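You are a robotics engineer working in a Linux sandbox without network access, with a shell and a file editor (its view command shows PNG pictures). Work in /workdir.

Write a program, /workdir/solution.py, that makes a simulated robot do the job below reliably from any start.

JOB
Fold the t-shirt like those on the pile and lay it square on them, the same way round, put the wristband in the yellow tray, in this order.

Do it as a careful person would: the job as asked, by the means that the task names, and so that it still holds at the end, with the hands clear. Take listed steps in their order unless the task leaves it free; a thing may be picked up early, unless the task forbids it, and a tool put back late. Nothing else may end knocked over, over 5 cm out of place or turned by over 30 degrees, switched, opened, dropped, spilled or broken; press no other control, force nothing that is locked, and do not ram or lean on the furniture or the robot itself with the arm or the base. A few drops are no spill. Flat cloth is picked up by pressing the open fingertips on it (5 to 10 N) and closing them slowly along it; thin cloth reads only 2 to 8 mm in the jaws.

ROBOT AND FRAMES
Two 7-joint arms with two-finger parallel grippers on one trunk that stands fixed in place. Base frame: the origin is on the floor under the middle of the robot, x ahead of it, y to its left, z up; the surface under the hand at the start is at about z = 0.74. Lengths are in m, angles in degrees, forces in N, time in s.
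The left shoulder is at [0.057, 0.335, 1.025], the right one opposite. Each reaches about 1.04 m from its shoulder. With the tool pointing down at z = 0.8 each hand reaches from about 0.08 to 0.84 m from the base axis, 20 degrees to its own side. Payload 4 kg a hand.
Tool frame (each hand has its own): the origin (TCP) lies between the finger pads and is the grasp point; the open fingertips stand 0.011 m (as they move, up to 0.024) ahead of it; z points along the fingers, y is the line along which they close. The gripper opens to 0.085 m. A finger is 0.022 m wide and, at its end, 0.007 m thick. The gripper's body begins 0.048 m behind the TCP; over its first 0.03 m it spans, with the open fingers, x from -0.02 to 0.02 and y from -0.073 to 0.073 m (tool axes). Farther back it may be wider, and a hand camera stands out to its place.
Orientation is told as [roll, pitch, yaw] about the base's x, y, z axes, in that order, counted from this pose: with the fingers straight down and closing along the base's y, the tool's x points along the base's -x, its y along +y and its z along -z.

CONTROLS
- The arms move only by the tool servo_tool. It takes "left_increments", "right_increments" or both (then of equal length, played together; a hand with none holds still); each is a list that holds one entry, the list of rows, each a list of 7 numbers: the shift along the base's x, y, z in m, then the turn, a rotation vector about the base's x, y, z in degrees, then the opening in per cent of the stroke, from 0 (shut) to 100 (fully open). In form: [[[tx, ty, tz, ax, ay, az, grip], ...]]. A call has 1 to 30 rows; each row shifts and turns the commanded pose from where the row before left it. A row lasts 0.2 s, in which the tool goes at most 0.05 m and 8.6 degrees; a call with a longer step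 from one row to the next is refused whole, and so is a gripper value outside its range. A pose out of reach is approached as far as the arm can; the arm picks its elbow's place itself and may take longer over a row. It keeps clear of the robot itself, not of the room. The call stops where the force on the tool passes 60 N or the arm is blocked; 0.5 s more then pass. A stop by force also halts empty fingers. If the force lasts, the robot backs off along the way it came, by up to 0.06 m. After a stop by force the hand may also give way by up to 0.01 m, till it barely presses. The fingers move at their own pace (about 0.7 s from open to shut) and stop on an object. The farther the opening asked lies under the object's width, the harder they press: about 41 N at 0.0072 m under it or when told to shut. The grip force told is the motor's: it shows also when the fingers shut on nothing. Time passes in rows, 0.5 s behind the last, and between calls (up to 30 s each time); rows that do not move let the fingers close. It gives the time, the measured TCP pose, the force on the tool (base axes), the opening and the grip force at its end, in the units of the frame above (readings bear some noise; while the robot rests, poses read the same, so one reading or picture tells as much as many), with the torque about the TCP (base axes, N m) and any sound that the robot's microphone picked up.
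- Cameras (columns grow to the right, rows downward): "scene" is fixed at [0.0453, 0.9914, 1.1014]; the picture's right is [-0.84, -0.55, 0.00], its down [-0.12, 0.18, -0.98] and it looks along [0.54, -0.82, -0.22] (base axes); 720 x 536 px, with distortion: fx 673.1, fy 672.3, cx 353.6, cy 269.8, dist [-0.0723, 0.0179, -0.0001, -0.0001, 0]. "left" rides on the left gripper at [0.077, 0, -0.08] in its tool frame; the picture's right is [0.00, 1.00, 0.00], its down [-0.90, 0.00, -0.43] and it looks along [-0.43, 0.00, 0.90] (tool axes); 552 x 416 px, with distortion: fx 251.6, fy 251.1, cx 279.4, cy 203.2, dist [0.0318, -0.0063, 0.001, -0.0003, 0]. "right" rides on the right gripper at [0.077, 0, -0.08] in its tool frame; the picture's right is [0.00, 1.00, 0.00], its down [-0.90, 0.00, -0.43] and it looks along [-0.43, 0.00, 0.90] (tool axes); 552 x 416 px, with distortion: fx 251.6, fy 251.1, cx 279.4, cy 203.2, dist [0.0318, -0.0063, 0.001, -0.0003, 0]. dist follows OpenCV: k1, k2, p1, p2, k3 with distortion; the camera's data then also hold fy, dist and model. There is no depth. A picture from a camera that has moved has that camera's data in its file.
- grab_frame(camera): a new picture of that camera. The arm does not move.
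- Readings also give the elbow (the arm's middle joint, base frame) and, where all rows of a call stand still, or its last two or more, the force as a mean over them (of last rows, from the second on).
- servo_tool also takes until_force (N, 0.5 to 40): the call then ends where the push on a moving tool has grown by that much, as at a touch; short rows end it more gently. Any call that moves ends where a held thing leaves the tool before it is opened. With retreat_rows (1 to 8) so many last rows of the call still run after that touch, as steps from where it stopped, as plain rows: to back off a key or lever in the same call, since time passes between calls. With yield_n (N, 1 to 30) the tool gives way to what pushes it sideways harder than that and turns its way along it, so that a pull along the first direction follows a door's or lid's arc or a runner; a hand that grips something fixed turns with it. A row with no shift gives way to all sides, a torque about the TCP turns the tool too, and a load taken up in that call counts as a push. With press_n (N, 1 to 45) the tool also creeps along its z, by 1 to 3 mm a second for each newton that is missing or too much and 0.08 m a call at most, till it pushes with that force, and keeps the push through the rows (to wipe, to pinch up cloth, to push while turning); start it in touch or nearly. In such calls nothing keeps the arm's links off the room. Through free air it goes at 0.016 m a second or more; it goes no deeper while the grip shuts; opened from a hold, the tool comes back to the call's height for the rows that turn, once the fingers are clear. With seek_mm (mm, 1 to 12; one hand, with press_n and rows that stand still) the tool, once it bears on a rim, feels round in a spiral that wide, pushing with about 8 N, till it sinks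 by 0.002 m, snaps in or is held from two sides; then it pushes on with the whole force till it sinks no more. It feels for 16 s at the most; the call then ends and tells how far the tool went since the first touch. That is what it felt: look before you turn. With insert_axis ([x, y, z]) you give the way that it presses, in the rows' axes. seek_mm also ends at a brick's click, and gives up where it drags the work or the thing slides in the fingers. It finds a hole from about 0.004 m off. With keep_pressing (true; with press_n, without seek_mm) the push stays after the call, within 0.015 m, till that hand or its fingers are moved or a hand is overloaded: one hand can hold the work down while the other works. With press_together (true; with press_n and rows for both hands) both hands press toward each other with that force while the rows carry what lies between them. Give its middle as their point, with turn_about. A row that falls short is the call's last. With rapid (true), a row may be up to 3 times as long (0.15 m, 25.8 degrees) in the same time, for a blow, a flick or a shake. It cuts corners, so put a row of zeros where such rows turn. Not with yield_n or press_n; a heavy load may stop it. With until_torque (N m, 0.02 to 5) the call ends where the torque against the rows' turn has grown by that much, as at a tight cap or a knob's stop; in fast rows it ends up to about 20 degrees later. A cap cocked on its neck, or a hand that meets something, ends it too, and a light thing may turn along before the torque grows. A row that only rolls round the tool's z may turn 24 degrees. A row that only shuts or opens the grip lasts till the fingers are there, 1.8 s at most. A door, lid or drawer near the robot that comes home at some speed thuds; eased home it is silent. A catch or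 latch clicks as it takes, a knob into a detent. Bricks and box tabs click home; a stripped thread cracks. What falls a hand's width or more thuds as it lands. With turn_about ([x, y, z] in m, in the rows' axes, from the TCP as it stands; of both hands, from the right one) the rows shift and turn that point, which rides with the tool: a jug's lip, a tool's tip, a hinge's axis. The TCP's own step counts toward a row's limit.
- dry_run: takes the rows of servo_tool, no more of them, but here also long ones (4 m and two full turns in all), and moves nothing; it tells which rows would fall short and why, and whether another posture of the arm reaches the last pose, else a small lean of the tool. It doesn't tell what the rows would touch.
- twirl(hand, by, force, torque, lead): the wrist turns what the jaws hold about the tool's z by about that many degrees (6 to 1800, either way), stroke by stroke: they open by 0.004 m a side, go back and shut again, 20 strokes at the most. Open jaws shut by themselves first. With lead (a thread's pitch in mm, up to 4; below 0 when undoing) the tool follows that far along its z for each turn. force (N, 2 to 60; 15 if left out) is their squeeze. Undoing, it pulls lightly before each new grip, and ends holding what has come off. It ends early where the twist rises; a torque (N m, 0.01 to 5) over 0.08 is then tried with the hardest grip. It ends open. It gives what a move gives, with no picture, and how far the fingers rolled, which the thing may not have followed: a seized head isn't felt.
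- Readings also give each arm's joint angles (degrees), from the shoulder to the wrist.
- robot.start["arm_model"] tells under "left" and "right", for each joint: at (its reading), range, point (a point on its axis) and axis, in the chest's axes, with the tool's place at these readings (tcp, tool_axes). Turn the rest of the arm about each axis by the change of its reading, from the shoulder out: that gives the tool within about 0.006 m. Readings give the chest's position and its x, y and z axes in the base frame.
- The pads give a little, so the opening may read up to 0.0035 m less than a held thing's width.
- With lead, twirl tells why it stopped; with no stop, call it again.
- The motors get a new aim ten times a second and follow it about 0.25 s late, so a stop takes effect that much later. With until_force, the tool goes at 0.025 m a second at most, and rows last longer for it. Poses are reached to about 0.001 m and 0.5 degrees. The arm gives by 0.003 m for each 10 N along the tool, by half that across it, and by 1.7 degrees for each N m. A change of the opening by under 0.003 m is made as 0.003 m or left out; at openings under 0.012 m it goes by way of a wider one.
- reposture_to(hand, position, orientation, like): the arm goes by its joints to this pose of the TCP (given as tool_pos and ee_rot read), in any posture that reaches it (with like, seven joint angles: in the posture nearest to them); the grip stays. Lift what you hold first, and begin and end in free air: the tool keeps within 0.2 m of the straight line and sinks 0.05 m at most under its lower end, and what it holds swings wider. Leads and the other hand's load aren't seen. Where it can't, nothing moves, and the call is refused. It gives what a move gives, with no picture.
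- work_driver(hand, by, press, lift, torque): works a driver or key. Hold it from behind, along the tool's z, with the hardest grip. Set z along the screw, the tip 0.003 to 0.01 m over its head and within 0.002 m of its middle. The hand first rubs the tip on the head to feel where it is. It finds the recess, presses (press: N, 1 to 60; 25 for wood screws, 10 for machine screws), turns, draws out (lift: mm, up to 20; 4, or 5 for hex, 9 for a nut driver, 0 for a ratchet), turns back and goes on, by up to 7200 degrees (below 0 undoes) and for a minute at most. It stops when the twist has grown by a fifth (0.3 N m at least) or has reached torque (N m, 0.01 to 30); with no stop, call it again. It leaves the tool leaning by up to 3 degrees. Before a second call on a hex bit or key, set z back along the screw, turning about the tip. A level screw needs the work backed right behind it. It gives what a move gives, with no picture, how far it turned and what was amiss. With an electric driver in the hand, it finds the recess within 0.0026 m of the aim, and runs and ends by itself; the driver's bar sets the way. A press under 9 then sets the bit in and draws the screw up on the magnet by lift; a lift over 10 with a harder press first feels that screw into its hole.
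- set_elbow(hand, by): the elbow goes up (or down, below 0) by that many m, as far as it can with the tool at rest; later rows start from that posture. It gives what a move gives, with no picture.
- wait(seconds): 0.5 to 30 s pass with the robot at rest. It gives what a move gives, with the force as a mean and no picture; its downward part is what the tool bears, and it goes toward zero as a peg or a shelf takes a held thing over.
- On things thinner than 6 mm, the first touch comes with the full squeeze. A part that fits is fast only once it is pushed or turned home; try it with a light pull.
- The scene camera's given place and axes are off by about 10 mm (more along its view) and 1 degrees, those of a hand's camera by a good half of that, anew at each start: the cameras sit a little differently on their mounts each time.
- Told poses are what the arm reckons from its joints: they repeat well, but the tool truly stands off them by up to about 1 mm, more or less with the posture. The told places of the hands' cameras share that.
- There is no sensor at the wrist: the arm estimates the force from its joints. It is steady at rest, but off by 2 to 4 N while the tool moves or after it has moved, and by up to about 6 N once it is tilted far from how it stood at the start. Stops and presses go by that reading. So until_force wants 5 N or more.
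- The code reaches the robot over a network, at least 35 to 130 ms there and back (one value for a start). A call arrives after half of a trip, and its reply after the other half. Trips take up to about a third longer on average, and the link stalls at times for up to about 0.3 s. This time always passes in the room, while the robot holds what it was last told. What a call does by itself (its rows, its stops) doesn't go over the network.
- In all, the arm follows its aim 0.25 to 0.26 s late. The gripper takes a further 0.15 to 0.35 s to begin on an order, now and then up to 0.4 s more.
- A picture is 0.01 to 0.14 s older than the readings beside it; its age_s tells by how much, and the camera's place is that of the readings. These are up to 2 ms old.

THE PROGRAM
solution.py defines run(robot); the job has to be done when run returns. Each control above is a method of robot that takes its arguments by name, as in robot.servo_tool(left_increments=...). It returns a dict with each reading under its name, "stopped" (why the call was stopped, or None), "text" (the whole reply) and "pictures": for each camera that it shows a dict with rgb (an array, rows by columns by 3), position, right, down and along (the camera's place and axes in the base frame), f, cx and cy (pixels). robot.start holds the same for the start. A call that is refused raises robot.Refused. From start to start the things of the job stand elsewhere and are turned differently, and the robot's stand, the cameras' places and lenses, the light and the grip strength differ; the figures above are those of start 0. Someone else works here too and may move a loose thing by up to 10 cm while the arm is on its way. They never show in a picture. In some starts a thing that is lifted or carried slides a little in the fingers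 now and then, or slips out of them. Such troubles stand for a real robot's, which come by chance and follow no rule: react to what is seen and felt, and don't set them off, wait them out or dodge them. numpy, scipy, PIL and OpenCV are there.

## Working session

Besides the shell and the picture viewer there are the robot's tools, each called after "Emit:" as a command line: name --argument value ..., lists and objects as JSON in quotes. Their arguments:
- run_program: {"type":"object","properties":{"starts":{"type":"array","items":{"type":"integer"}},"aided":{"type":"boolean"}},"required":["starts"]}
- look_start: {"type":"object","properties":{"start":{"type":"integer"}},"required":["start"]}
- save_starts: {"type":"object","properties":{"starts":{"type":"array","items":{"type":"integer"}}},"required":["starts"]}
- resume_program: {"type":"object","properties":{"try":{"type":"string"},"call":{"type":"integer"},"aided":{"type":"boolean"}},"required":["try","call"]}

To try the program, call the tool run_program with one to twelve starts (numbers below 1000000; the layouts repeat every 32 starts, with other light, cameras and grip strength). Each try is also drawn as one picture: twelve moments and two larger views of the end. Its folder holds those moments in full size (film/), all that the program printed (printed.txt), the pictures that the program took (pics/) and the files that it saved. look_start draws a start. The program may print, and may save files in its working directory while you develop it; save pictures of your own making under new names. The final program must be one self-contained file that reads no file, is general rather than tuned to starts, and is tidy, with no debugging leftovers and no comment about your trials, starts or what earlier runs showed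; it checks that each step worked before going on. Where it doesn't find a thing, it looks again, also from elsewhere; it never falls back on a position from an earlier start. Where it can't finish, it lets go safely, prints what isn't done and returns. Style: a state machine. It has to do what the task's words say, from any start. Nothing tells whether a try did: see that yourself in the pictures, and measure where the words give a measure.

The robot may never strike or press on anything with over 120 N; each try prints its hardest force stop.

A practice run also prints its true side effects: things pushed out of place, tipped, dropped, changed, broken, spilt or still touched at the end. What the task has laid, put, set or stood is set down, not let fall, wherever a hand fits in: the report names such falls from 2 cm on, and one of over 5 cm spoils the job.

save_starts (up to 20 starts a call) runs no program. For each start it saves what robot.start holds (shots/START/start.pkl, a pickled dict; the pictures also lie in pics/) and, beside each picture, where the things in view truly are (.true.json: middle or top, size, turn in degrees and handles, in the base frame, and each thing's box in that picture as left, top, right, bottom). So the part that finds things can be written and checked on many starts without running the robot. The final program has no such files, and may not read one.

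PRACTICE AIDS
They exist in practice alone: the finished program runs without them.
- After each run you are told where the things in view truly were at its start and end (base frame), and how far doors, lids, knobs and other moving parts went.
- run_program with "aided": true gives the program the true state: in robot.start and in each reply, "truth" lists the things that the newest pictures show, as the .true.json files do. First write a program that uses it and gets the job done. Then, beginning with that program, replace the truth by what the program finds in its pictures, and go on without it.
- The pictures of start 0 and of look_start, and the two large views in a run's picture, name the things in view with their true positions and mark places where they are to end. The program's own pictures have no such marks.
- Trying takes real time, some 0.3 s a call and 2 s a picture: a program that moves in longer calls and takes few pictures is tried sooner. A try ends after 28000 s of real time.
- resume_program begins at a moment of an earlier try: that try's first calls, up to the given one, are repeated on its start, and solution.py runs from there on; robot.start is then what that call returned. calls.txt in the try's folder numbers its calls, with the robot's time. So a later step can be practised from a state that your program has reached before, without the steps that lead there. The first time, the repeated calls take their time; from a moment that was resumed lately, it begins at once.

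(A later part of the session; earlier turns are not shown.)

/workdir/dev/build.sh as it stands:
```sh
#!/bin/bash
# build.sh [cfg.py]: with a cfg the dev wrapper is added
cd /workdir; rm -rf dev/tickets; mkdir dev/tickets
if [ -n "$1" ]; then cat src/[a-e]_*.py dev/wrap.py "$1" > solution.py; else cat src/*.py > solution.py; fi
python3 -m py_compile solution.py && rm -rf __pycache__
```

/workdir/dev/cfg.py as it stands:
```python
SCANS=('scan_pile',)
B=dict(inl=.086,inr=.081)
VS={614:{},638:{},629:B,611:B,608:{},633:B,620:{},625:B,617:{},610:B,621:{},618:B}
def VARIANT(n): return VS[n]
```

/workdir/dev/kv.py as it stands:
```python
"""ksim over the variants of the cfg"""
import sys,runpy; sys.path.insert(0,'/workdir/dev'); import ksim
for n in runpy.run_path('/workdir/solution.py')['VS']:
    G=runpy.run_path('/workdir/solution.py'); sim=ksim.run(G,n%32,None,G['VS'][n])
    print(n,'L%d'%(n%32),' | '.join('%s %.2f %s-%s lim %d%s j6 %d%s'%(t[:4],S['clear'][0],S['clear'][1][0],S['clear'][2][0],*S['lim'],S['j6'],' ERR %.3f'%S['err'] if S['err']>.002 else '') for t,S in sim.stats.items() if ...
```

```bash
cd /workdir; cat dev/ksim.py; python3 dev/met.py view/met2.png $(ls runs | grep -E '^02[13]') 2>&1 | tail -25
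```

```text
"""ksim.py [-v] layouts...: kinematic run of solution.py (dev build) with made-up perception"""
import sys,os,json,glob,pickle,runpy,math,numpy as np
sys.path.insert(0,'/workdir/dev'); from kin import *
D=np.diag([-1.,1,-1]); H=('left','right')
def truth(n):
    T={}
    for f in glob.glob('/workdir/shots/%d/**/*.true.json'%n,recursive=True):
        j=json.load(open(f))
        for t in (j if isinstance(j,list) else j.get('things',j.get('truth',[]))): T.setdefault(t['name'],[]).append(t)
    return T
class Sim:
    class Refused(Exception): pass
    def __init__(s,n,verbose):
        s.start=pickle.load(open('/workdir/shots/%d/start.pkl'%n,'rb')); s.st={k:v for k,v in s.start.items() if k!='pictures'}; s.v=verbose
        s.P={h:(np.array(s.st[h+'_tool_pos']),Rot.from_euler('xyz',s.st[h+'_ee_rot'],degrees=True).as_matrix()@D) for h in H}
        s.q={h:ik(h,s.st[h+'_joint angles'],*s.P[h])[0] for h in H}; s.t=0; s.tag=''; s.stats={}; s.o={h:.085 for h in H}
    def note(s):
        S=s.stats.setdefault(s.tag,dict(clear=(9,),lim=(999,),err=0,j6=999))
        c=clear(s.q['left'],s.q['right']); S['clear']=min(S['clear'],c); s.cmin=min(s.cmin,c)
        for h in H:
            m=np.minimum(s.q[h]-A[h][5][:,0],A[h][5][:,1]-s.q[h]); S['lim']=min(S['lim'],(round(m.min()),h[0]+str(m.argmin()+1))); S['j6']=min(S['j6'],s.q[h][5])
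        return S
    def reply(s,what):
        for h in H:
            p,R=s.P[h]; s.st[h+'_tool_pos']=list(p); s.st[h+'_ee_rot']=list(Rot.from_matrix(R@D).as_euler('xyz',degrees=True)); s.st[h+'_joint angles']=list(s.q[h]); s.st[h+'_opening']=max(s.o[h],0.007*(s.tag[:4] in('turn','tuck','stac') or s.tag=='band' and s.P[h][0][2]<.83)); s.st[h+'_force']=[0,0,0]; s.st[h+'_finger_force']=6
        s.st.update(time_s=s.t,text='',stopped=None)
        if s.v and (s.v=='-v' or s.tag[:4] in s.v): print(s.tag[:4],what,*['%s %s sw%d |'%(np.round(s.P[h][0],2),np.round(s.q[h]).astype(int),swivel(h,s.q[h])) for h in H],*s.cmin)
        return dict(s.st)
    def servo_tool(s,left_increments=None,right_increments=None,**kw):
        rows={h:r[0] for h,r in zip(H,(left_increments,right_increments)) if r}; n=len(list(rows.values())[0]); assert n<=30; s.cmin=(9,)
        for i in range(n):
            e=0
            for h in rows:
                w=rows[h][i]; p,R=s.P[h]; assert np.linalg.norm(w[:3])<=0.05 and np.linalg.norm(w[3:6])<=8.6 and 0<=w[6]<=100,w
                s.P[h]=p+w[:3],Rot.from_rotvec(w[3:6],degrees=True).as_matrix()@R; s.q[h],x=ik(h,s.q[h],*s.P[h],it=25); e=max(e,x); s.o[h]=w[6]*.00085
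            S=s.note(); S['err']=max(S['err'],e)
        s.t+=n*.2+.6; return s.reply('%2d'%n)
    def reposture_to(s,hand,position,orientation,like):
        p,R=np.array(position),Rot.from_euler('xyz',orientation,degrees=True).as_matrix()@D; q=np.array(like,float); s.cmin=(9,)
        for _ in range(12): q,e=ik(hand,q+.5*(np.array(like)-q),p,R,it=60)
        q0=s.q[hand]; s.t+=1+np.abs(q-q0).max()/40
        for f in np.linspace(0,1,8): s.q[hand]=q0+f*(q-q0); s.note()
        s.P[hand]=p,R; return s.reply('RP')
    def wait(s,seconds): return dict(s.st)
    def grab_frame(s,camera): return {**s.st,'pictures':{camera:None}}
LAY=pickle.load(open('/workdir/dev/layouts.pkl','rb')) if os.path.exists('/workdir/dev/layouts.pkl') else None
def run(G,n,verbose,V={}):
    g=G['Job'].survey.__globals__; Frame=g['Frame']; State=g['State']; sim=Sim(n,verbose); lay=LAY[n]
    for k,v in V.items():
        if k in g: g[k]=v
        else: g['K'][k]=v
    class O: pass
    g['View']=lambda *a:None
    job=G['Job'](sim); UPP=g['ELBOW_UP']
    def pile(*a):
        o=O(); o.frame=Frame(lay['pile'],math.radians(lay['pile_yaw'])).moved(-.181,0); o.length=.357; o.width=.275; o.top=.8 if job.lifted else .779; o.middle=np.array(lay['pile']); o.bounds=lambda x:np.zeros(4)
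        o.outline=np.array([o.frame.at(u,v)[:2] for u in(0,.356) for v in(-.1375,.1375)]); return o
    g['Pile']=pile; job.lies_as_seen=lambda *a:True
    def inspect():
        job.arms.regroup(left=UPP,right=UPP); e=job.pile.frame.origin[0]; y=job.shirt_y
        for x,t in((e+.12,10),(e+.38,20)): job.views_from(State.INSPECT,left=(x,y+.14,1.17,0,t),right=(x,y-.14,1.17,0,t))
        first=job.shirt is None
        o=job.shirt=O(); o.frame=job.free_place((.585,.284)).moved(-.01,0.005,-.02); o.hem=.005; o.left=np.array([.135,0]); o.right=np.array([-.135,0]); o.mask=None
        return State.TUCK_SIDE if first else State.STACK
    def survey():
        job.arms.regroup(left=UPP,right=UPP); job.views_from(State.SURVEY,left=(0.5,0.5,1.15,90,10),right=(0.5,-0.45,1.15,-90,10))
        for x,t in((.66,20),(.34,10)): job.views_from(State.SURVEY,left=(x,.3,1.17,0,t),right=(x,-.15,1.17,0,t))
        job.pile=job.look_at_pile(State.SURVEY,lay['pile']); f=job.flat=O(); f.frame=Frame(lay['hem'],math.radians(lay['yaw'])); f.length=.704; f.width=.498; f.cuff=.378; f.sleeve_edge=np.array([.789,-.655]); f.mask=None
        job.tray=O(); job.tray.frame=Frame(lay['tray'],0.); job.tray.size=np.array([.11,.15]); job.tray.middle=job.tray.frame.origin; job.tray.nearest_side=lambda p:g['Footprint'].nearest_side(job.tray,p); job.band=np.array(lay['band']); job.half_width=.135
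        return State.TURN_OVER
    job.survey=survey; job.inspect=inspect; job.small_things=lambda h:None; g['tray_in']=lambda t,**k:job.tray; g['band_in']=lambda t:type('B',(),dict(middle=job.band,size=[.055,.055])); g['print']=lambda *a:None if 'is done' in a[0] else print(n,*a)
    step=job.step
    def tagged(state): sim.tag='band' if 'BAND' in state.name or 'TRAY' in state.name else 'look' if state.name in('SURVEY','INSPECT','CHECK_PILE') else state.value; return step(state)
    job.step=tagged; job.work()
    return sim
if __name__=='__main__':
    a=sys.argv[1:]; verbose=a.pop(0) if a and a[0][0]=='-' else None; V=eval('dict(%s)'%a.pop(0)) if a and '=' in a[0] else {}
    G=runpy.run_path('/workdir/solution.py')
    for n in map(int,a) if a else range(32):
        sim=run(G,n,verbose,V)
        print('%2d t%3.0f'%(n,sim.t),' | '.join('%s %.2f %s-%s lim %d%s j6 %d%s'%(t[:4],S['clear'][0],S['clear'][1][0],S['clear'][2][0],*S['lim'],S['j6'],' ERR %.3f'%S['err'] if S['err']>.002 else '') for t,S in sim.stats.items()))
384 L0  in  56  55 w 255 tl  1+61 tr +5 o 6.0 7.2 n1 | L 124 123 138 R 129 134 146 | W 287 out  14  14 hump  13 ev  -6
386 L2  in  56  56 w 247 tl 20+46 tr +4 o 6.3 7.6 n1 | L 132 148 130 R 125 128 134 | W 294 out  20   8 hump  12 ev  -4
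387 L3  in  56  55 w 254 tl 20+50 tr +7 o 7.6 8.1 n1 | L 129 132 141 R 129 138 144 | W 290 out  12   9 hump   9 ev  -6
388 L4  in  55  55 w 259 tl  0+42 tr +1 o 6.4 6.8 n1 | L 127 133 148 R 134 141 150 | W 302 out  18  11 hump  10 ev -13
396 L12 in  57  56 w 256 tl 21+19 tr +0 o 5.9 7.0 n1 | L 124 142 151 R 125 130 138 | W 293 out  12   9 hump  14 ev  -0
397 L13 in  55  56 w 259 tl  0+59 tr +6 o 6.7 6.7 n1 | L 124 133 136 R 128 135 141 | W 285 out   6  12 hump  11 ev  -8
401 L17 in  56  56 w 262 tl 20+29 tr +2 o 6.1 6.8 n1 | L 132 144 162 R 131 143 152 | W 315 out  21  11 hump   8 ev  -0
405 L21 in  56  55 w 256 tl  1+75 tr +7 o 6.6 6.6 n1 | L 124 138 151 R 129 137 149 | W 302 out  17  11 hump  13 ev  -0
409 L25 in  57  57 w 271 tl  0+34 tr -0 o 6.4 6.8 n1 | L 135 135 148 R 132 145 159 | W 308 out  14  14 hump  10 ev  -8
413 L29 in  57  56 w 259 tl 21+27 tr +2 o 6.0 7.2 n1 | L 127 139 159 R 129 134 141 | W 302 out  23   8 hump  11 ev  -7
414 L30 in  56  57 w 253 tl 20+59 tr +7 o 7.6 7.2 n1 | L 121 135 139 R 130 134 143 | W 282 out   5   8 hump  13 ev -10
420 L4  in  81  81 w 252 tl 25+32 tr-14 o 6.4 7.3 n1 | L 124 131 142 R 129 125 122 | W 275 out  14   5 hump  18 ev  -8
422 L6  in  55  55 w 259 tl  0+80 tr +9 o 6.3 6.6 n1 | L 123 133 135 R 129 134 149 | W 290 out   8  15 hump  17 ev   2
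428 L12 in  72  71 w 258 tl 15+34 tr-20 o 7.2 7.6 n1 | L 127 132 136 R 126 125 129 | W 270 out   6   5 hump  27 ev  -2
433 L17 in  75  76 w 261 tl 20+35 tr +2 o 6.0 8.4 n1 | L 126 135 139 R 132 138 144 | W 288 out   9  10 hump   9 ev -16
441 L25 in  56  91 w 259 tl 21+35 tr +0 o 8.3 7.2 n1 | L 126 132 153 R 129 126 135 | W 291 out  21   8 hump  12 ev -12
445 L29 in  76  76 w 260 tl 20+32 tr-18 o 7.8 6.3 n1 | L 127 118 126 R 129 131 129 | W 261 out   8   2 hump  22 ev   4
452 L4  in  55  56 w 265 tl  0+55 tr-33 o 6.8 8.1 n1 | L 130 135 156 R 128 131 135 | W 293 out  23   5 hump  16 ev  -4
454 L6  in  43  55 w 258 tl  0+77 tr +9 o 6.4 6.8 n1 | L 128 132 138 R 129 134 150 | W 290 out   8  15 hump  23 ev  -6
465 L17 in  91  57 w 246 tl 21+36 tr-17 o 7.2 6.5 n1 | L 132 131 127 R 126 122 132 | W 266 out   3   8 hump  16 ev -18
473 L25 in  72  71 w 260 tl 20+19 tr -0 o 6.4 6.8 n1 | L 132 132 136 R 129 136 141 | W 279 out   5   8 hump  10 ev -11
477 L29 in  56  56 w 265 tl -0+52 tr-18 o 6.3 6.7 n1 | L 126 135 142 R 129 137 149 | W 293 out   9  12 hump  11 ev -11
486 L6  in  54  57 w 259 tl  0+76 tr +8 o 6.7 7.2 n1 | L 132 133 148 R 132 141 153 | W 303 out  17  12 hump   8 ev  -9
```

```bash
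cd /workdir; sed -n '/def clear/,$p' dev/kin.py | head -30; python3 dev/ksim.py -stac 25 | cut -c1-200 | head -30;  python3 dev/ksim.py -none "inl=.072,inr=.071" 25 | cut -c1-300
```

```text
def clear(ql,qr):
    L,R=links('left',ql),links('right',qr)
    return min((round(seg(*l[:2],*r[:2])-l[2]-r[2],3),a,b) for a,l in L.items() for b,r in R.items())
if __name__=='__main__':
    import sys
    D=np.diag([-1.,1,-1])
    for run in sys.argv[1:]:
        L=pickle.load(open('/workdir/runs/%s/log.pkl'%run,'rb')); prev=None
        for i,(t,r) in enumerate(L):
            if 'left_joint angles' not in r or r.get('pictures') and i: continue
            out=[]
            for h in('left','right'):
                q=r[h+'_joint angles']; s='%5.0f'%swivel(h,q)
                if prev:
                    q0=prev[h+'_joint angles']; a,Ra,_,_=fk(h,q0); b,Rb,_,_=fk(h,q); v=Rot.from_matrix(Rb@Ra.T).as_rotvec()
                    for f in np.linspace(0,1,21)[1:]: q0,_=ik(h,q0,a+f*(b-a),Rot.from_rotvec(f*v).as_matrix()@Ra)
                    s+='(%4.0f)'%swivel(h,q0)
                out.append(s)
            print(i,t[:4],*out,clear(r['left_joint angles'],r['right_joint angles']),'MEET' if 'meet' in r.get('text','') else ''); prev=r
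stac  7 [0.57 0.11 1.19] [ 14  23 -28  56  23  87 -36] sw15 | [ 0.3  -0.24  1.22] [ -6 -14 -21  85  -2  98 -15] sw-13 | 0.201 fore fore
stac  3 [0.57 0.11 1.19] [ 14  23 -28  56  23  87 -36] sw15 | [ 0.3  -0.37  1.22] [-10 -15   1  87  -2  98  10] sw0 | 0.34 wrist cam
stac  6 [0.5  0.25 1.12] [ -8  21 -28  69  10  93 -18] sw13 | [ 0.5  -0.25  1.12] [  1  19 -13  69   4  92 -14] sw6 | 0.407 fore fore
stac  1 [0.5  0.25 1.12] [ -8  21 -28  69  10  93 -18] sw13 | [ 0.5  -0.25  1.12] [  1  19 -13  69   4  92 -14] sw6 | 0.41 fore fore
stac 11 [0.51 0.03 0.87] [ -5  48 -49  92  23  44  46] sw35 | [ 0.51 -0.09  0.86] [  30   37    5   89   -3   54 -116] sw-2 | 0.006 cam wrist
stac  2 [0.51 0.03 0.78] [ -2  55 -43  95  28  34  45] sw34 | [ 0.51 -0.09  0.78] [  30   45    4   93   -4   42 -115] sw-2 | 0.006 cam wrist
stac 10 [0.51 0.03 0.76] [ -2  56 -42  96  29  32  45] sw34 | [ 0.51 -0.09  0.76] [  30   47    4   93   -4   40 -115] sw-1 | 0.004 cam wrist
stac  1 [0.51 0.03 0.79] [ -3  53 -44  95  27  35  45] sw34 | [ 0.51 -0.09  0.79] [  30   44    4   92   -4   44 -115] sw-2 | 0.006 cam wrist
stac 10 [0.51 0.04 1.16] [ -3  34 -57  54  14  90  48] sw38 | [ 0.51 -0.1   1.16] [  30   29    6   47   -3  105 -116] sw-2 | 0.008 cam wrist
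stac  9 [ 0.57 -0.28  1.16] [ 34  52 -48  25  24  70  33] sw44 | [ 0.57 -0.43  1.16] [ -7  32  10  42  -6 107 -75] sw-5 | 0.023 cam wrist
stac  8 [ 0.57 -0.28  1.13] [ 34  54 -48  25  24  71  34] sw44 | [ 0.57 -0.43  1.14] [ -6  30  10  50  -5 101 -75] sw-5 | 0.055 cam wrist
stac 13 [ 0.23 -0.29  0.82] [ 54  48 -27  93  34  19 -10] sw20 | [ 0.23 -0.43  0.82] [-21  21  12 138  -6  34 -51] sw-3 | 0.034 cam wrist
stac  4 [ 0.18 -0.26  0.88] [ 56  38 -29  99  32  22 -14] sw18 | [ 0.19 -0.43  0.88] [-24  12  15 135  -1  53 -49] sw-3 | 0.047 cam wrist
stac  4 [ 0.26 -0.14  0.96] [ 22  27 -52 108  21  30   8] sw24 | [ 0.27 -0.43  0.94] [-18  12  13 118  -3  69 -57] sw-2 | 0.082 cam upper
25 t169 look 0.19 f-f lim 11l4 j6 33 | turn 0.08 f-u lim 7l4 j6 24 | tuck 0.14 w-u lim 7l4 j6 0 | stac 0.00 c-w lim 7r4 j6 16 | band 0.16 w-w lim 21r6 j6 42
25 t169 look 0.19 f-f lim 11l4 j6 33 | turn 0.08 f-u lim 7l4 j6 24 | tuck 0.14 w-u lim 7l4 j6 0 | stac 0.01 c-w lim 7r4 j6 15 | band 0.16 w-w lim 21r6 j6 42
```

```bash
cd /workdir; sed -n '/def links/,/def clear/p' dev/kin.py; sed -i 's/^B=.*/B=dict(inl=.086,inr=.081,tl=27)/' dev/cfg.py; dev/build.sh dev/cfg.py;  timeout 500 python3 dev/kv.py 2>&1 | cut -c1-50
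```

```text
def links(h,q):
    c,C,ps,xs=fk(h,q); cam=c+C@[0.077,0,-0.08]
    return {'upper':(ps[1],ps[3],.048),'fore':(ps[3],ps[5],.045),'wrist':(ps[5],c-.08*C[:,2],.045),'cam':(cam,cam-.03*C[:,2],.03),'fing':(c-.06*C[:,2],c,.025)}
def seg(a,b,c,d):
    t=np.linspace(0,1,25)[:,None]; P=a+t*(b-a); s=np.clip((P-c)@(d-c)/((d-c)@(d-c)),0,1)[:,None]; return np.linalg.norm(P-c-s*(d-c),axis=1).min()
def clear(ql,qr):
614 L6 stac 0.03 c-w lim 4r6 j6 14 | band 0.15 f-w
638 L30 stac 0.03 c-w lim 7r6 j6 14 | band 0.15 f-
629 L21 stac 0.02 c-w lim 6r6 j6 14 | band 0.15 f-
611 L3 stac 0.02 c-w lim 4r6 j6 17 | band 0.15 f-w
608 L0 stac 0.03 c-w lim 7r6 j6 11 | band 0.15 f-w
633 L25 stac 0.00 c-w lim 7r4 j6 1 | band 0.16 w-w
620 L12 stac 0.00 c-w lim 3r6 j6 16 | band 0.15 f-
625 L17 stac 0.00 c-w lim 5r6 j6 14 | band 0.15 f-
617 L9 stac 0.00 c-w lim 4r6 j6 19 | band 0.15 f-w
610 L2 stac 0.02 c-w lim 4r6 j6 18 | band 0.15 f-w
621 L13 stac 0.03 c-w lim 4r6 j6 10 | band 0.15 f-
618 L10 stac 0.00 c-w lim 7r4 j6 8 | band 0.15 f-w
```

Emit:
run_program --starts '[614,638,629,611,608,633,620,625,617,610,621,618]'

```text
start 614: the program ran to its end; ended at 241 s after 144 calls; force stops 0; side effects: none; picture: runs/027_start614/film.png
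truly, at the start (base frame, m): blue antistatic t-shirt middle [0.65, -0.03, 0.742], its own corners (two of the hem, then the upper outer ends) [[0.283, -0.279, 0.742], [0.283, 0.219, 0.741], [0.833, 0.332, 0.742], [0.832, -0.392, 0.741]], the middle of its top edge [0.963, -0.03, 0.742], 100% lying open; wristband middle [0.684, 0.442, 0.75], turned 74.0 degrees; yellow tray top [0.745, -0.51, 0.744], turned -90.0 degrees; folded blue t-shirt middle [0.477, -0.568, 0.769], turned -87.0 degrees; folded blue t-shirt middle [0.493, -0.572, 0.749], turned -89.0 degrees
truly, at the end (base frame, m): blue antistatic t-shirt middle [0.459, -0.57, 0.794], its own corners (two of the hem, then the upper outer ends) [[0.605, -0.558, 0.79], [0.61, -0.636, 0.783], [0.544, -0.566, 0.79], [0.559, -0.567, 0.802]], the middle of its top edge [0.621, -0.552, 0.793], 26% lying open; wristband middle [0.747, -0.51, 0.754], turned 3.0 degrees; yellow tray top [0.745, -0.51, 0.744], turned -90.0 degrees
The job is done.

start 638: the program ran to its end; ended at 255 s after 155 calls; force stops 0; side effects: none; picture: runs/027_start638/film.png
truly, at the start (base frame, m): blue antistatic t-shirt middle [0.6, -0.03, 0.742], its own corners (two of the hem, then the upper outer ends) [[0.233, -0.279, 0.742], [0.233, 0.219, 0.741], [0.783, 0.332, 0.742], [0.782, -0.392, 0.741]], the middle of its top edge [0.913, -0.03, 0.742], 100% lying open; wristband middle [0.627, 0.408, 0.75], turned 15.0 degrees; yellow tray top [0.695, -0.51, 0.744], turned -90.0 degrees; yellow tray middle [0.695, -0.51, 0.752], turned -90.0 degrees; folded blue t-shirt middle [0.423, -0.58, 0.769], turned -89.0 degrees
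truly, at the end (base frame, m): blue antistatic t-shirt middle [0.415, -0.578, 0.792], its own corners (two of the hem, then the upper outer ends) [[0.565, -0.508, 0.792], [0.584, -0.664, 0.786], [0.492, -0.602, 0.784], [0.513, -0.577, 0.809]], the middle of its top edge [0.581, -0.575, 0.781], 27% lying open; wristband middle [0.697, -0.511, 0.754], turned -47.0 degrees; yellow tray top [0.695, -0.51, 0.744], turned -90.0 degrees
Setback in RELAY_BAND: a move was stopped: stopped in row 14 (left hand): the held thing left the tool; the commanded pose is now the measured one
The job is done.

start 629: the program ran to its end; ended at 273 s after 169 calls; force stops 0; side effects: none; picture: runs/027_start629/film.png
truly, at the start (base frame, m): blue antistatic t-shirt middle [0.6, -0.03, 0.742], its own corners (two of the hem, then the upper outer ends) [[0.233, -0.279, 0.742], [0.233, 0.219, 0.741], [0.783, 0.332, 0.742], [0.782, -0.392, 0.741]], the middle of its top edge [0.913, -0.03, 0.742], 100% lying open; wristband middle [0.619, 0.416, 0.75], turned 150.0 degrees; yellow tray top [0.695, -0.51, 0.744], turned -90.0 degrees; folded blue t-shirt middle [0.427, -0.566, 0.769], turned -89.0 degrees; yellow tray middle [0.695, -0.51, 0.752], turned -90.0 degrees; folded blue t-shirt middle [0.445, -0.573, 0.749], turned -91.0 degrees
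truly, at the end (base frame, m): blue antistatic t-shirt middle [0.418, -0.569, 0.794], its own corners (two of the hem, then the upper outer ends) [[0.563, -0.515, 0.798], [0.577, -0.643, 0.796], [0.501, -0.6, 0.785], [0.502, -0.604, 0.811]], the middle of its top edge [0.572, -0.557, 0.781], 26% lying open; wristband middle [0.701, -0.51, 0.754], turned 90.0 degrees; yellow tray top [0.695, -0.51, 0.744], turned -90.0 degrees
Setback in PUT_BAND: a move was stopped: stopped in row 5 (right hand): the held thing left the tool; the commanded pose is now the measured one
The job is done.

start 611: the program ran to its end; ended at 253 s after 144 calls; force stops 0; side effects: none; picture: runs/027_start611/film.png
truly, at the start (base frame, m): blue antistatic t-shirt middle [0.65, 0.02, 0.742], its own corners (two of the hem, then the upper outer ends) [[0.283, -0.229, 0.742], [0.283, 0.269, 0.741], [0.833, 0.382, 0.742], [0.832, -0.342, 0.741]], the middle of its top edge [0.963, 0.02, 0.742], 100% lying open; wristband middle [0.627, 0.593, 0.75], turned 104.0 degrees; yellow tray top [0.745, -0.46, 0.744], turned -90.0 degrees
truly, at the end (base frame, m): blue antistatic t-shirt middle [0.462, -0.522, 0.793], its own corners (two of the hem, then the upper outer ends) [[0.601, -0.507, 0.793], [0.642, -0.601, 0.781], [0.54, -0.514, 0.797], [0.555, -0.536, 0.795]], the middle of its top edge [0.612, -0.51, 0.786], 25% lying open; wristband middle [0.746, -0.46, 0.754], turned 28.0 degrees; folded blue t-shirt middle [0.477, -0.516, 0.769], turned -89.0 degrees
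The job is done.

start 608: the program ran to its end; ended at 269 s after 165 calls; force stops 0; side effects: none; picture: runs/027_start608/film.png
truly, at the start (base frame, m): blue antistatic t-shirt middle [0.6, 0.02, 0.742], its own corners (two of the hem, then the upper outer ends) [[0.233, -0.229, 0.742], [0.233, 0.269, 0.741], [0.783, 0.382, 0.742], [0.782, -0.342, 0.741]], the middle of its top edge [0.913, 0.02, 0.742], 100% lying open; wristband middle [0.669, 0.464, 0.75], turned -173.0 degrees; yellow tray top [0.695, -0.46, 0.744], turned -90.0 degrees; folded blue t-shirt middle [0.427, -0.516, 0.769], turned -89.0 degrees; folded blue t-shirt middle [0.445, -0.523, 0.749], turned -91.0 degrees; yellow tray middle [0.695, -0.46, 0.752], turned -90.0 degrees
truly, at the end (base frame, m): blue antistatic t-shirt middle [0.423, -0.514, 0.793], its own corners (two of the hem, then the upper outer ends) [[0.58, -0.452, 0.784], [0.597, -0.594, 0.79], [0.498, -0.521, 0.784], [0.521, -0.543, 0.792]], the middle of its top edge [0.591, -0.507, 0.781], 26% lying open; wristband middle [0.7, -0.459, 0.754], turned 81.0 degrees; yellow tray top [0.695, -0.46, 0.744], turned -90.0 degrees; folded blue t-shirt middle [0.427, -0.516, 0.769], turned -89.0 degrees
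Setback in TAKE_BAND: the wristband is not in the fingers
The job is done.

start 633: the program ran to its end; ended at 251 s after 165 calls; force stops 0; side effects: none; picture: runs/027_start633/film.png
truly, at the start (base frame, m): blue antistatic t-shirt middle [0.539, 0.206, 0.742], its own corners (two of the hem, then the upper outer ends) [[0.181, -0.055, 0.742], [0.168, 0.441, 0.731], [0.705, 0.571, 0.752], [0.733, -0.148, 0.741]], the middle of its top edge [0.852, 0.218, 0.742], 100% lying open; wristband middle [0.711, 0.605, 0.75], turned -44.0 degrees; yellow tray top [0.645, -0.31, 0.744], turned -90.0 degrees; folded blue t-shirt middle [0.377, -0.366, 0.769], turned -89.0 degrees; folded blue t-shirt middle [0.395, -0.373, 0.749], turned -91.0 degrees; yellow tray middle [0.645, -0.31, 0.752], turned -90.0 degrees
truly, at the end (base frame, m): blue antistatic t-shirt middle [0.357, -0.372, 0.794], its own corners (two of the hem, then the upper outer ends) [[0.502, -0.349, 0.786], [0.526, -0.456, 0.785], [0.438, -0.393, 0.788], [0.446, -0.406, 0.804]], the middle of its top edge [0.525, -0.369, 0.781], 26% lying open; wristband middle [0.644, -0.307, 0.754], turned -131.0 degrees; yellow tray top [0.645, -0.31, 0.744], turned -90.0 degrees; folded blue t-shirt middle [0.377, -0.366, 0.769], turned -89.0 degrees; yellow tray middle [0.645, -0.31, 0.752], turned -90.0 degrees; folded blue t-shirt middle [0.395, -0.373, 0.749], turned -91.0 degrees
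Setback in TAKE_BAND: the wristband is not in the fingers
The job is done.

start 620: the program ran to its end; ended at 236 s after 144 calls; force stops 0; side effects: none; picture: runs/027_start620/film.png
truly, at the start (base frame, m): blue antistatic t-shirt middle [0.6, 0.17, 0.742], its own corners (two of the hem, then the upper outer ends) [[0.233, -0.079, 0.742], [0.233, 0.419, 0.741], [0.783, 0.532, 0.742], [0.782, -0.192, 0.741]], the middle of its top edge [0.913, 0.17, 0.742], 100% lying open; wristband middle [0.617, 0.714, 0.75], turned 97.0 degrees; yellow tray top [0.695, -0.31, 0.744], turned -90.0 degrees; folded blue t-shirt middle [0.426, -0.344, 0.769], turned -89.0 degrees; folded blue t-shirt middle [0.444, -0.351, 0.749], turned -92.0 degrees
truly, at the end (base frame, m): blue antistatic t-shirt middle [0.415, -0.339, 0.791], its own corners (two of the hem, then the upper outer ends) [[0.575, -0.259, 0.784], [0.579, -0.437, 0.785], [0.491, -0.368, 0.784], [0.513, -0.357, 0.797]], the middle of its top edge [0.582, -0.335, 0.781], 28% lying open; wristband middle [0.697, -0.311, 0.754], turned 4.0 degrees; yellow tray top [0.695, -0.31, 0.744], turned -90.0 degrees; folded blue t-shirt middle [0.426, -0.344, 0.769], turned -89.0 degrees; folded blue t-shirt middle [0.444, -0.351, 0.749], turned -92.0 degrees; yellow tray middle [0.695, -0.31, 0.752], turned -90.0 degrees
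The job is done.

start 625: the program ran to its end; ended at 271 s after 168 calls; force stops 0; side effects: none; picture: runs/027_start625/film.png
truly, at the start (base frame, m): blue antistatic t-shirt middle [0.566, 0.114, 0.741], its own corners (two of the hem, then the upper outer ends) [[0.214, -0.115, 0.702], [0.216, 0.377, 0.725], [0.764, 0.468, 0.741], [0.731, -0.256, 0.741]], the middle of its top edge [0.878, 0.1, 0.742], 100% lying open; wristband middle [0.691, 0.598, 0.75], turned 48.0 degrees; yellow tray top [0.695, -0.41, 0.744], turned -90.0 degrees; folded blue t-shirt middle [0.42, -0.442, 0.769], turned -89.0 degrees; folded blue t-shirt middle [0.438, -0.449, 0.749], turned -92.0 degrees
truly, at the end (base frame, m): blue antistatic t-shirt middle [0.405, -0.447, 0.792], its own corners (two of the hem, then the upper outer ends) [[0.557, -0.39, 0.784], [0.579, -0.53, 0.781], [0.482, -0.483, 0.784], [0.493, -0.476, 0.791]], the middle of its top edge [0.577, -0.448, 0.781], 26% lying open; wristband middle [0.695, -0.408, 0.754], turned -31.0 degrees; yellow tray top [0.695, -0.41, 0.744], turned -90.0 degrees; folded blue t-shirt middle [0.42, -0.442, 0.769], turned -89.0 degrees; folded blue t-shirt middle [0.438, -0.449, 0.749], turned -92.0 degrees
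Setback in PUT_BAND: the wristband is not in the fingers
The job is done.

start 617: the program ran to its end; ended at 232 s after 144 calls; force stops 0; side effects: none; picture: runs/027_start617/film.png
truly, at the start (base frame, m): blue antistatic t-shirt middle [0.611, 0.209, 0.742], its own corners (two of the hem, then the upper outer ends) [[0.236, -0.027, 0.742], [0.252, 0.47, 0.742], [0.805, 0.565, 0.742], [0.781, -0.158, 0.741]], the middle of its top edge [0.924, 0.199, 0.742], 100% lying open; wristband middle [0.617, 0.583, 0.75], turned -103.0 degrees; yellow tray top [0.695, -0.31, 0.744], turned -90.0 degrees; folded blue t-shirt middle [0.427, -0.366, 0.769], turned -89.0 degrees; folded blue t-shirt middle [0.445, -0.373, 0.749], turned -91.0 degrees
truly, at the end (base frame, m): blue antistatic t-shirt middle [0.414, -0.37, 0.792], its own corners (two of the hem, then the upper outer ends) [[0.54, -0.325, 0.804], [0.58, -0.434, 0.781], [0.495, -0.391, 0.784], [0.494, -0.428, 0.8]], the middle of its top edge [0.585, -0.353, 0.781], 27% lying open; wristband middle [0.691, -0.307, 0.754], turned -170.0 degrees; yellow tray top [0.695, -0.31, 0.744], turned -90.0 degrees; folded blue t-shirt middle [0.427, -0.366, 0.769], turned -89.0 degrees; folded blue t-shirt middle [0.445, -0.373, 0.749], turned -91.0 degrees; yellow tray middle [0.695, -0.31, 0.752], turned -90.0 degrees
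The job is done.

start 610: the program ran to its end; ended at 256 s after 146 calls; force stops 0; side effects: none; picture: runs/027_start610/film.png
truly, at the start (base frame, m): blue antistatic t-shirt middle [0.586, 0.022, 0.742], its own corners (two of the hem, then the upper outer ends) [[0.226, -0.237, 0.742], [0.212, 0.261, 0.742], [0.759, 0.389, 0.742], [0.779, -0.333, 0.741]], the middle of its top edge [0.891, 0.032, 0.742], 100% lying open; wristband middle [0.463, 0.432, 0.75], turned 4.0 degrees; yellow tray top [0.645, -0.51, 0.744], turned -90.0 degrees; yellow tray middle [0.645, -0.51, 0.752], turned -90.0 degrees; folded blue t-shirt middle [0.377, -0.566, 0.769], turned -89.0 degrees; folded blue t-shirt middle [0.395, -0.573, 0.749], turned -91.0 degrees
truly, at the end (base frame, m): blue antistatic t-shirt middle [0.361, -0.565, 0.793], its own corners (two of the hem, then the upper outer ends) [[0.485, -0.517, 0.783], [0.545, -0.65, 0.791], [0.447, -0.562, 0.788], [0.433, -0.622, 0.801]], the middle of its top edge [0.515, -0.549, 0.781], 25% lying open; wristband middle [0.646, -0.512, 0.754], turned -65.0 degrees; yellow tray top [0.645, -0.51, 0.744], turned -90.0 degrees
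The job is done.

start 621: the program ran to its end; ended at 231 s after 144 calls; force stops 0; side effects: none; picture: runs/027_start621/film.png
truly, at the start (base frame, m): blue antistatic t-shirt middle [0.675, 0.065, 0.742], its own corners (two of the hem, then the upper outer ends) [[0.297, -0.167, 0.742], [0.32, 0.33, 0.742], [0.873, 0.418, 0.742], [0.841, -0.304, 0.741]], the middle of its top edge [0.984, 0.052, 0.742], 100% lying open; wristband middle [0.66, 0.443, 0.75], turned -77.0 degrees; yellow tray top [0.745, -0.46, 0.744], turned -90.0 degrees; folded blue t-shirt middle [0.476, -0.484, 0.769], turned -87.0 degrees; folded blue t-shirt middle [0.493, -0.488, 0.749], turned -90.0 degrees
truly, at the end (base frame, m): blue antistatic t-shirt middle [0.466, -0.481, 0.792], its own corners (two of the hem, then the upper outer ends) [[0.606, -0.449, 0.794], [0.65, -0.575, 0.793], [0.554, -0.508, 0.787], [0.559, -0.443, 0.814]], the middle of its top edge [0.624, -0.459, 0.781], 27% lying open; wristband middle [0.748, -0.459, 0.754], turned -146.0 degrees; yellow tray top [0.745, -0.46, 0.744], turned -90.0 degrees; folded blue t-shirt middle [0.476, -0.484, 0.769], turned -87.0 degrees; folded blue t-shirt middle [0.493, -0.488, 0.749], turned -90.0 degrees
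The job is done.

start 618: the program ran to its end; ended at 169 s after 95 calls; force stops 0; side effects: none; picture: runs/027_start618/film.png
truly, at the start (base frame, m): blue antistatic t-shirt middle [0.578, 0.15, 0.742], its own corners (two of the hem, then the upper outer ends) [[0.213, -0.101, 0.742], [0.209, 0.396, 0.742], [0.758, 0.513, 0.741], [0.763, -0.21, 0.741]], the middle of its top edge [0.886, 0.152, 0.742], 100% lying open; wristband middle [0.593, 0.582, 0.75], turned 6.0 degrees; yellow tray top [0.645, -0.36, 0.744], turned -90.0 degrees; yellow tray middle [0.645, -0.36, 0.752], turned -90.0 degrees; folded blue t-shirt middle [0.371, -0.42, 0.769], turned -88.0 degrees; folded blue t-shirt middle [0.389, -0.426, 0.749], turned -91.0 degrees
truly, at the end (base frame, m): blue antistatic t-shirt middle [0.354, -0.421, 0.794], its own corners (two of the hem, then the upper outer ends) [[0.484, -0.374, 0.796], [0.523, -0.498, 0.792], [0.445, -0.425, 0.784], [0.445, -0.468, 0.8]], the middle of its top edge [0.527, -0.411, 0.781], 27% lying open; wristband middle [0.593, 0.582, 0.75], turned 6.0 degrees; yellow tray top [0.645, -0.36, 0.744], turned -90.0 degrees; folded blue t-shirt middle [0.371, -0.42, 0.769], turned -88.0 degrees; folded blue t-shirt middle [0.389, -0.426, 0.749], turned -91.0 degrees
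Setback in STACK: a move fell short
Setback in INSPECT: a move fell short
Setback in INSPECT: a move fell short
Setback in INSPECT: a move fell short
Setback in INSPECT: a move fell short
Not done: the shirt is not folded and laid on the pile; the wristband is not in the yellow tray.
```

```bash
cd /workdir; python3 dev/met.py view/met.png $(ls runs | grep ^027) 2>&1 | tail -15; grep -n "stack" -A2 runs/027_start618/trace.txt | tail -50 | cut -c1-260
```

```text
608 L0  in  79  74 w 253 tl 33+34 tr +3 o 6.4 6.8 n1 | L 132 136 144 R 129 132 132 | W 281 out   9   5 hump  11 ev   3
610 L2  in  88  82 w 258 tl 33+38 tr +2 o 7.1 7.1 n1 | L 132 135 144 R 131 129 134 | W 284 out   9  11 hump  17 ev   8
611 L3  in  88  80 w 261 tl 34+41 tr +5 o 6.5 6.8 n1 | L 130 126 129 R 129 129 140 | W 273 out   3  12 hump  30 ev  -3
614 L6  in  80  75 w 262 tl 33+43 tr +6 o 5.5 6.8 n1 | L 132 136 144 R 129 132 140 | W 287 out  11   9 hump  24 ev   2
617 L9  in  80  75 w 259 tl 20+25 tr +0 o 6.4 6.8 n1 | L 133 126 139 R 129 134 135 | W 279 out   8   8 hump  19 ev   2
620 L12 in  80  74 w 265 tl 20+22 tr +0 o 8.0 8.3 n1 | L 138 150 153 R 131 134 138 | W 294 out   8   6 hump  16 ev   6
621 L13 in  79  75 w 264 tl 33+32 tr +4 o 6.4 7.2 n1 | L 132 144 160 R 131 134 137 | W 300 out  18   6 hump  20 ev   9
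625 L17 in  87  81 w 265 tl 28+28 tr +1 o 5.9 7.0 n1 | L 132 135 135 R 131 134 137 | W 275 out   2   5 hump  15 ev  -3
629 L21 in  86  81 w 262 tl 33+44 tr +5 o 5.6 6.8 n1 | L 133 126 139 R 126 131 122 | W 278 out   8  11 hump  14 ev   2
633 L25 in  88  83 w 261 tl 27+17 tr -0 o 7.1 7.1 n1 | L 132 133 130 R 131 134 134 | W 278 out   5   9 hump  10 ev  -0
638 L30 in  80  76 w 261 tl 34+43 tr +5 o 5.5 7.0 n1 | L 135 142 148 R 126 128 138 | W 287 out   9  11 hump  15 ev   1
124:#63/63 stack n=7 t=121.6 wall=714  
125-     r [0.2891, -0.2897, 1.2237] F [-0.7, 0.0, 0.2] o 0.0 29.9 [-10 -17 -12  88  -3  98  -3]
126:#65/65 stack n=3 t=123.6 wall=718  
127-     r [0.2883, -0.4193, 1.2237] F [1.7, -0.5, -1.0] o 0.0 30.9 [-12 -15  10  87  -2  98  22]
128:#67/67 stack n=7 t=126.8 wall=724  
129-     l [0.4999, 0.2502, 1.1241] F [-1.4, 0.7, -1.3] o 0.0 31.0 [ -7  21 -27  69   9  92 -18]
130-     r [0.4992, -0.2503, 1.1248] F [-1.0, -1.1, 0.8] o 0.0 30.4 [  4  18  -9  70   3  91 -13]
131:#68/68 stack n=1 t=128.3 wall=727  
132-     l [0.4999, 0.2502, 1.1241] F [-1.8, 0.6, -1.2] o 0.0 30.8 [ -7  21 -27  69   9  92 -18]
133-     r [0.4996, -0.2494, 1.1238] F [-1.0, -1.0, 0.8] o 0.0 30.6 [  4  18  -9  70   3  91 -13]
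134:#69/69 stack n=12 t=131.4 wall=733  
135-     l [0.4968, 0.0489, 0.8644] F [-0.2, 0.9, 0.5] o 0.0 30.4 [-13  47 -51  99  17  36  55]
136-     r [0.4962, -0.0539, 0.8639] F [-0.8, -1.7, 1.2] o 0.0 30.7 [  37   38    8   88   -6   55 -119]
137:#72/72 stack n=2 t=133.3 wall=740  
138-     l [0.4977, 0.0499, 0.7806] F [-1.6, 0.7, -0.5] o 0.0655 0.0 [-10  55 -45 102  22  26  55]
139-     r [0.4958, -0.0538, 0.7795] F [0.1, -0.2, 0.7] o 0.0652 0.2 [  37   46    8   92   -7   43 -117]
140:#73/73 stack n=10 t=138.1 wall=849  
141-     l [0.5005, 0.0478, 0.7698] F [-0.4, 0.0, 9.8] o 0.0068 23.6 [ -9  56 -43 102  22  23  55]
142-     r [0.4987, -0.0531, 0.7683] F [1.9, -0.6, 6.4] o 0.0065 32.1 [  36   47    6   91   -6   42 -118]
143:#74/74 stack n=1 t=139.0 wall=877  
144-     l [0.4973, 0.0489, 0.7942] F [-0.6, 0.0, -1.2] o 0.0065 22.9 [-10  53 -45 102  21  27  55]
145-     r [0.4959, -0.0534, 0.7934] F [0.2, -1.1, -0.1] o 0.0065 32.0 [  36   44    6   91   -6   45 -118]
146:#75/75 stack n=10 t=141.6 wall=968  
147-     l [0.4961, 0.0539, 1.1613] F [1.6, -3.9, -2.9] o 0.0065 22.7 [-15  31 -62  65   6  82  52]
148-     r [0.495, -0.0587, 1.1648] F [0.9, 3.0, -1.4] o 0.0065 32.5 [  36   30   10   45   -5  105 -120]
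149:#76/76 stack n=11 t=144.8 wall=1050  
150-     l [0.5644, -0.3467, 1.1582] F [-1.9, -3.3, -3.5] o 0.0065 22.7 [ 37  55 -46  25  20  60  32]
151-     r [0.5708, -0.4628, 1.164] F [0.0, 4.2, 0.3] o 0.0065 32.1 [ -8  33  16  40  -9 108 -69]
152:#77/77 stack n=8 t=146.9 wall=1097  
153-     l [0.5595, -0.3472, 1.1329] F [-2.8, -4.7, -1.1] o 0.0065 22.8 [ 37  56 -46  25  20  61  32]
154-     r [0.566, -0.4629, 1.1392] F [1.2, 2.2, 1.2] o 0.0065 31.9 [ -8  31  16  49  -8 101 -68]
155:#78/78 stack n=13 t=150.1 wall=1193  
156-     l [0.2204, -0.3592, 0.817] F [1.2, -2.4, 1.7] o 0.0065 22.5 [ 62  51 -19  87  28  10  -8]
157-     r [0.2234, -0.4749, 0.8176] F [2.4, 1.1, 2.4] o 0.0065 31.4 [-30  21  15 138 -10  30 -35]
158:#79/79 stack n=4 t=151.6 wall=1226  left hand out of reach, approached as far as the arm can: row 2 (row 2: the arm would meet the robot's body; short by 0.004 m and 0.0 degrees)
159-     l [0.1828, -0.3591, 0.8133] F [0.7, -0.2, 0.1] o 0.0304 0.2 [ 68  50 -15  89  27   9 -12]
160-     r [0.1851, -0.4778, 0.8171] F [0.9, -0.9, -0.2] o 0.0304 0.5 [-35  23  17 138  -8  34 -30]
161:#81/81 stack n=3 t=156.5 wall=1285 stopped in row 1 (left hand): the arm was blocked (arm near the robot's body); the commanded pose is now the measured one 
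162-     l [0.1826, -0.3592, 0.8137] F [0.0, -1.1, -1.2] o 0.0304 0.6 [ 79  49   3  90 -48  11  55]
163-     r [0.1853, -0.4777, 0.8171] F [0.8, -0.9, -0.3] o 0.0304 0.3 [-35  23  17 138  -8  34 -30]
```

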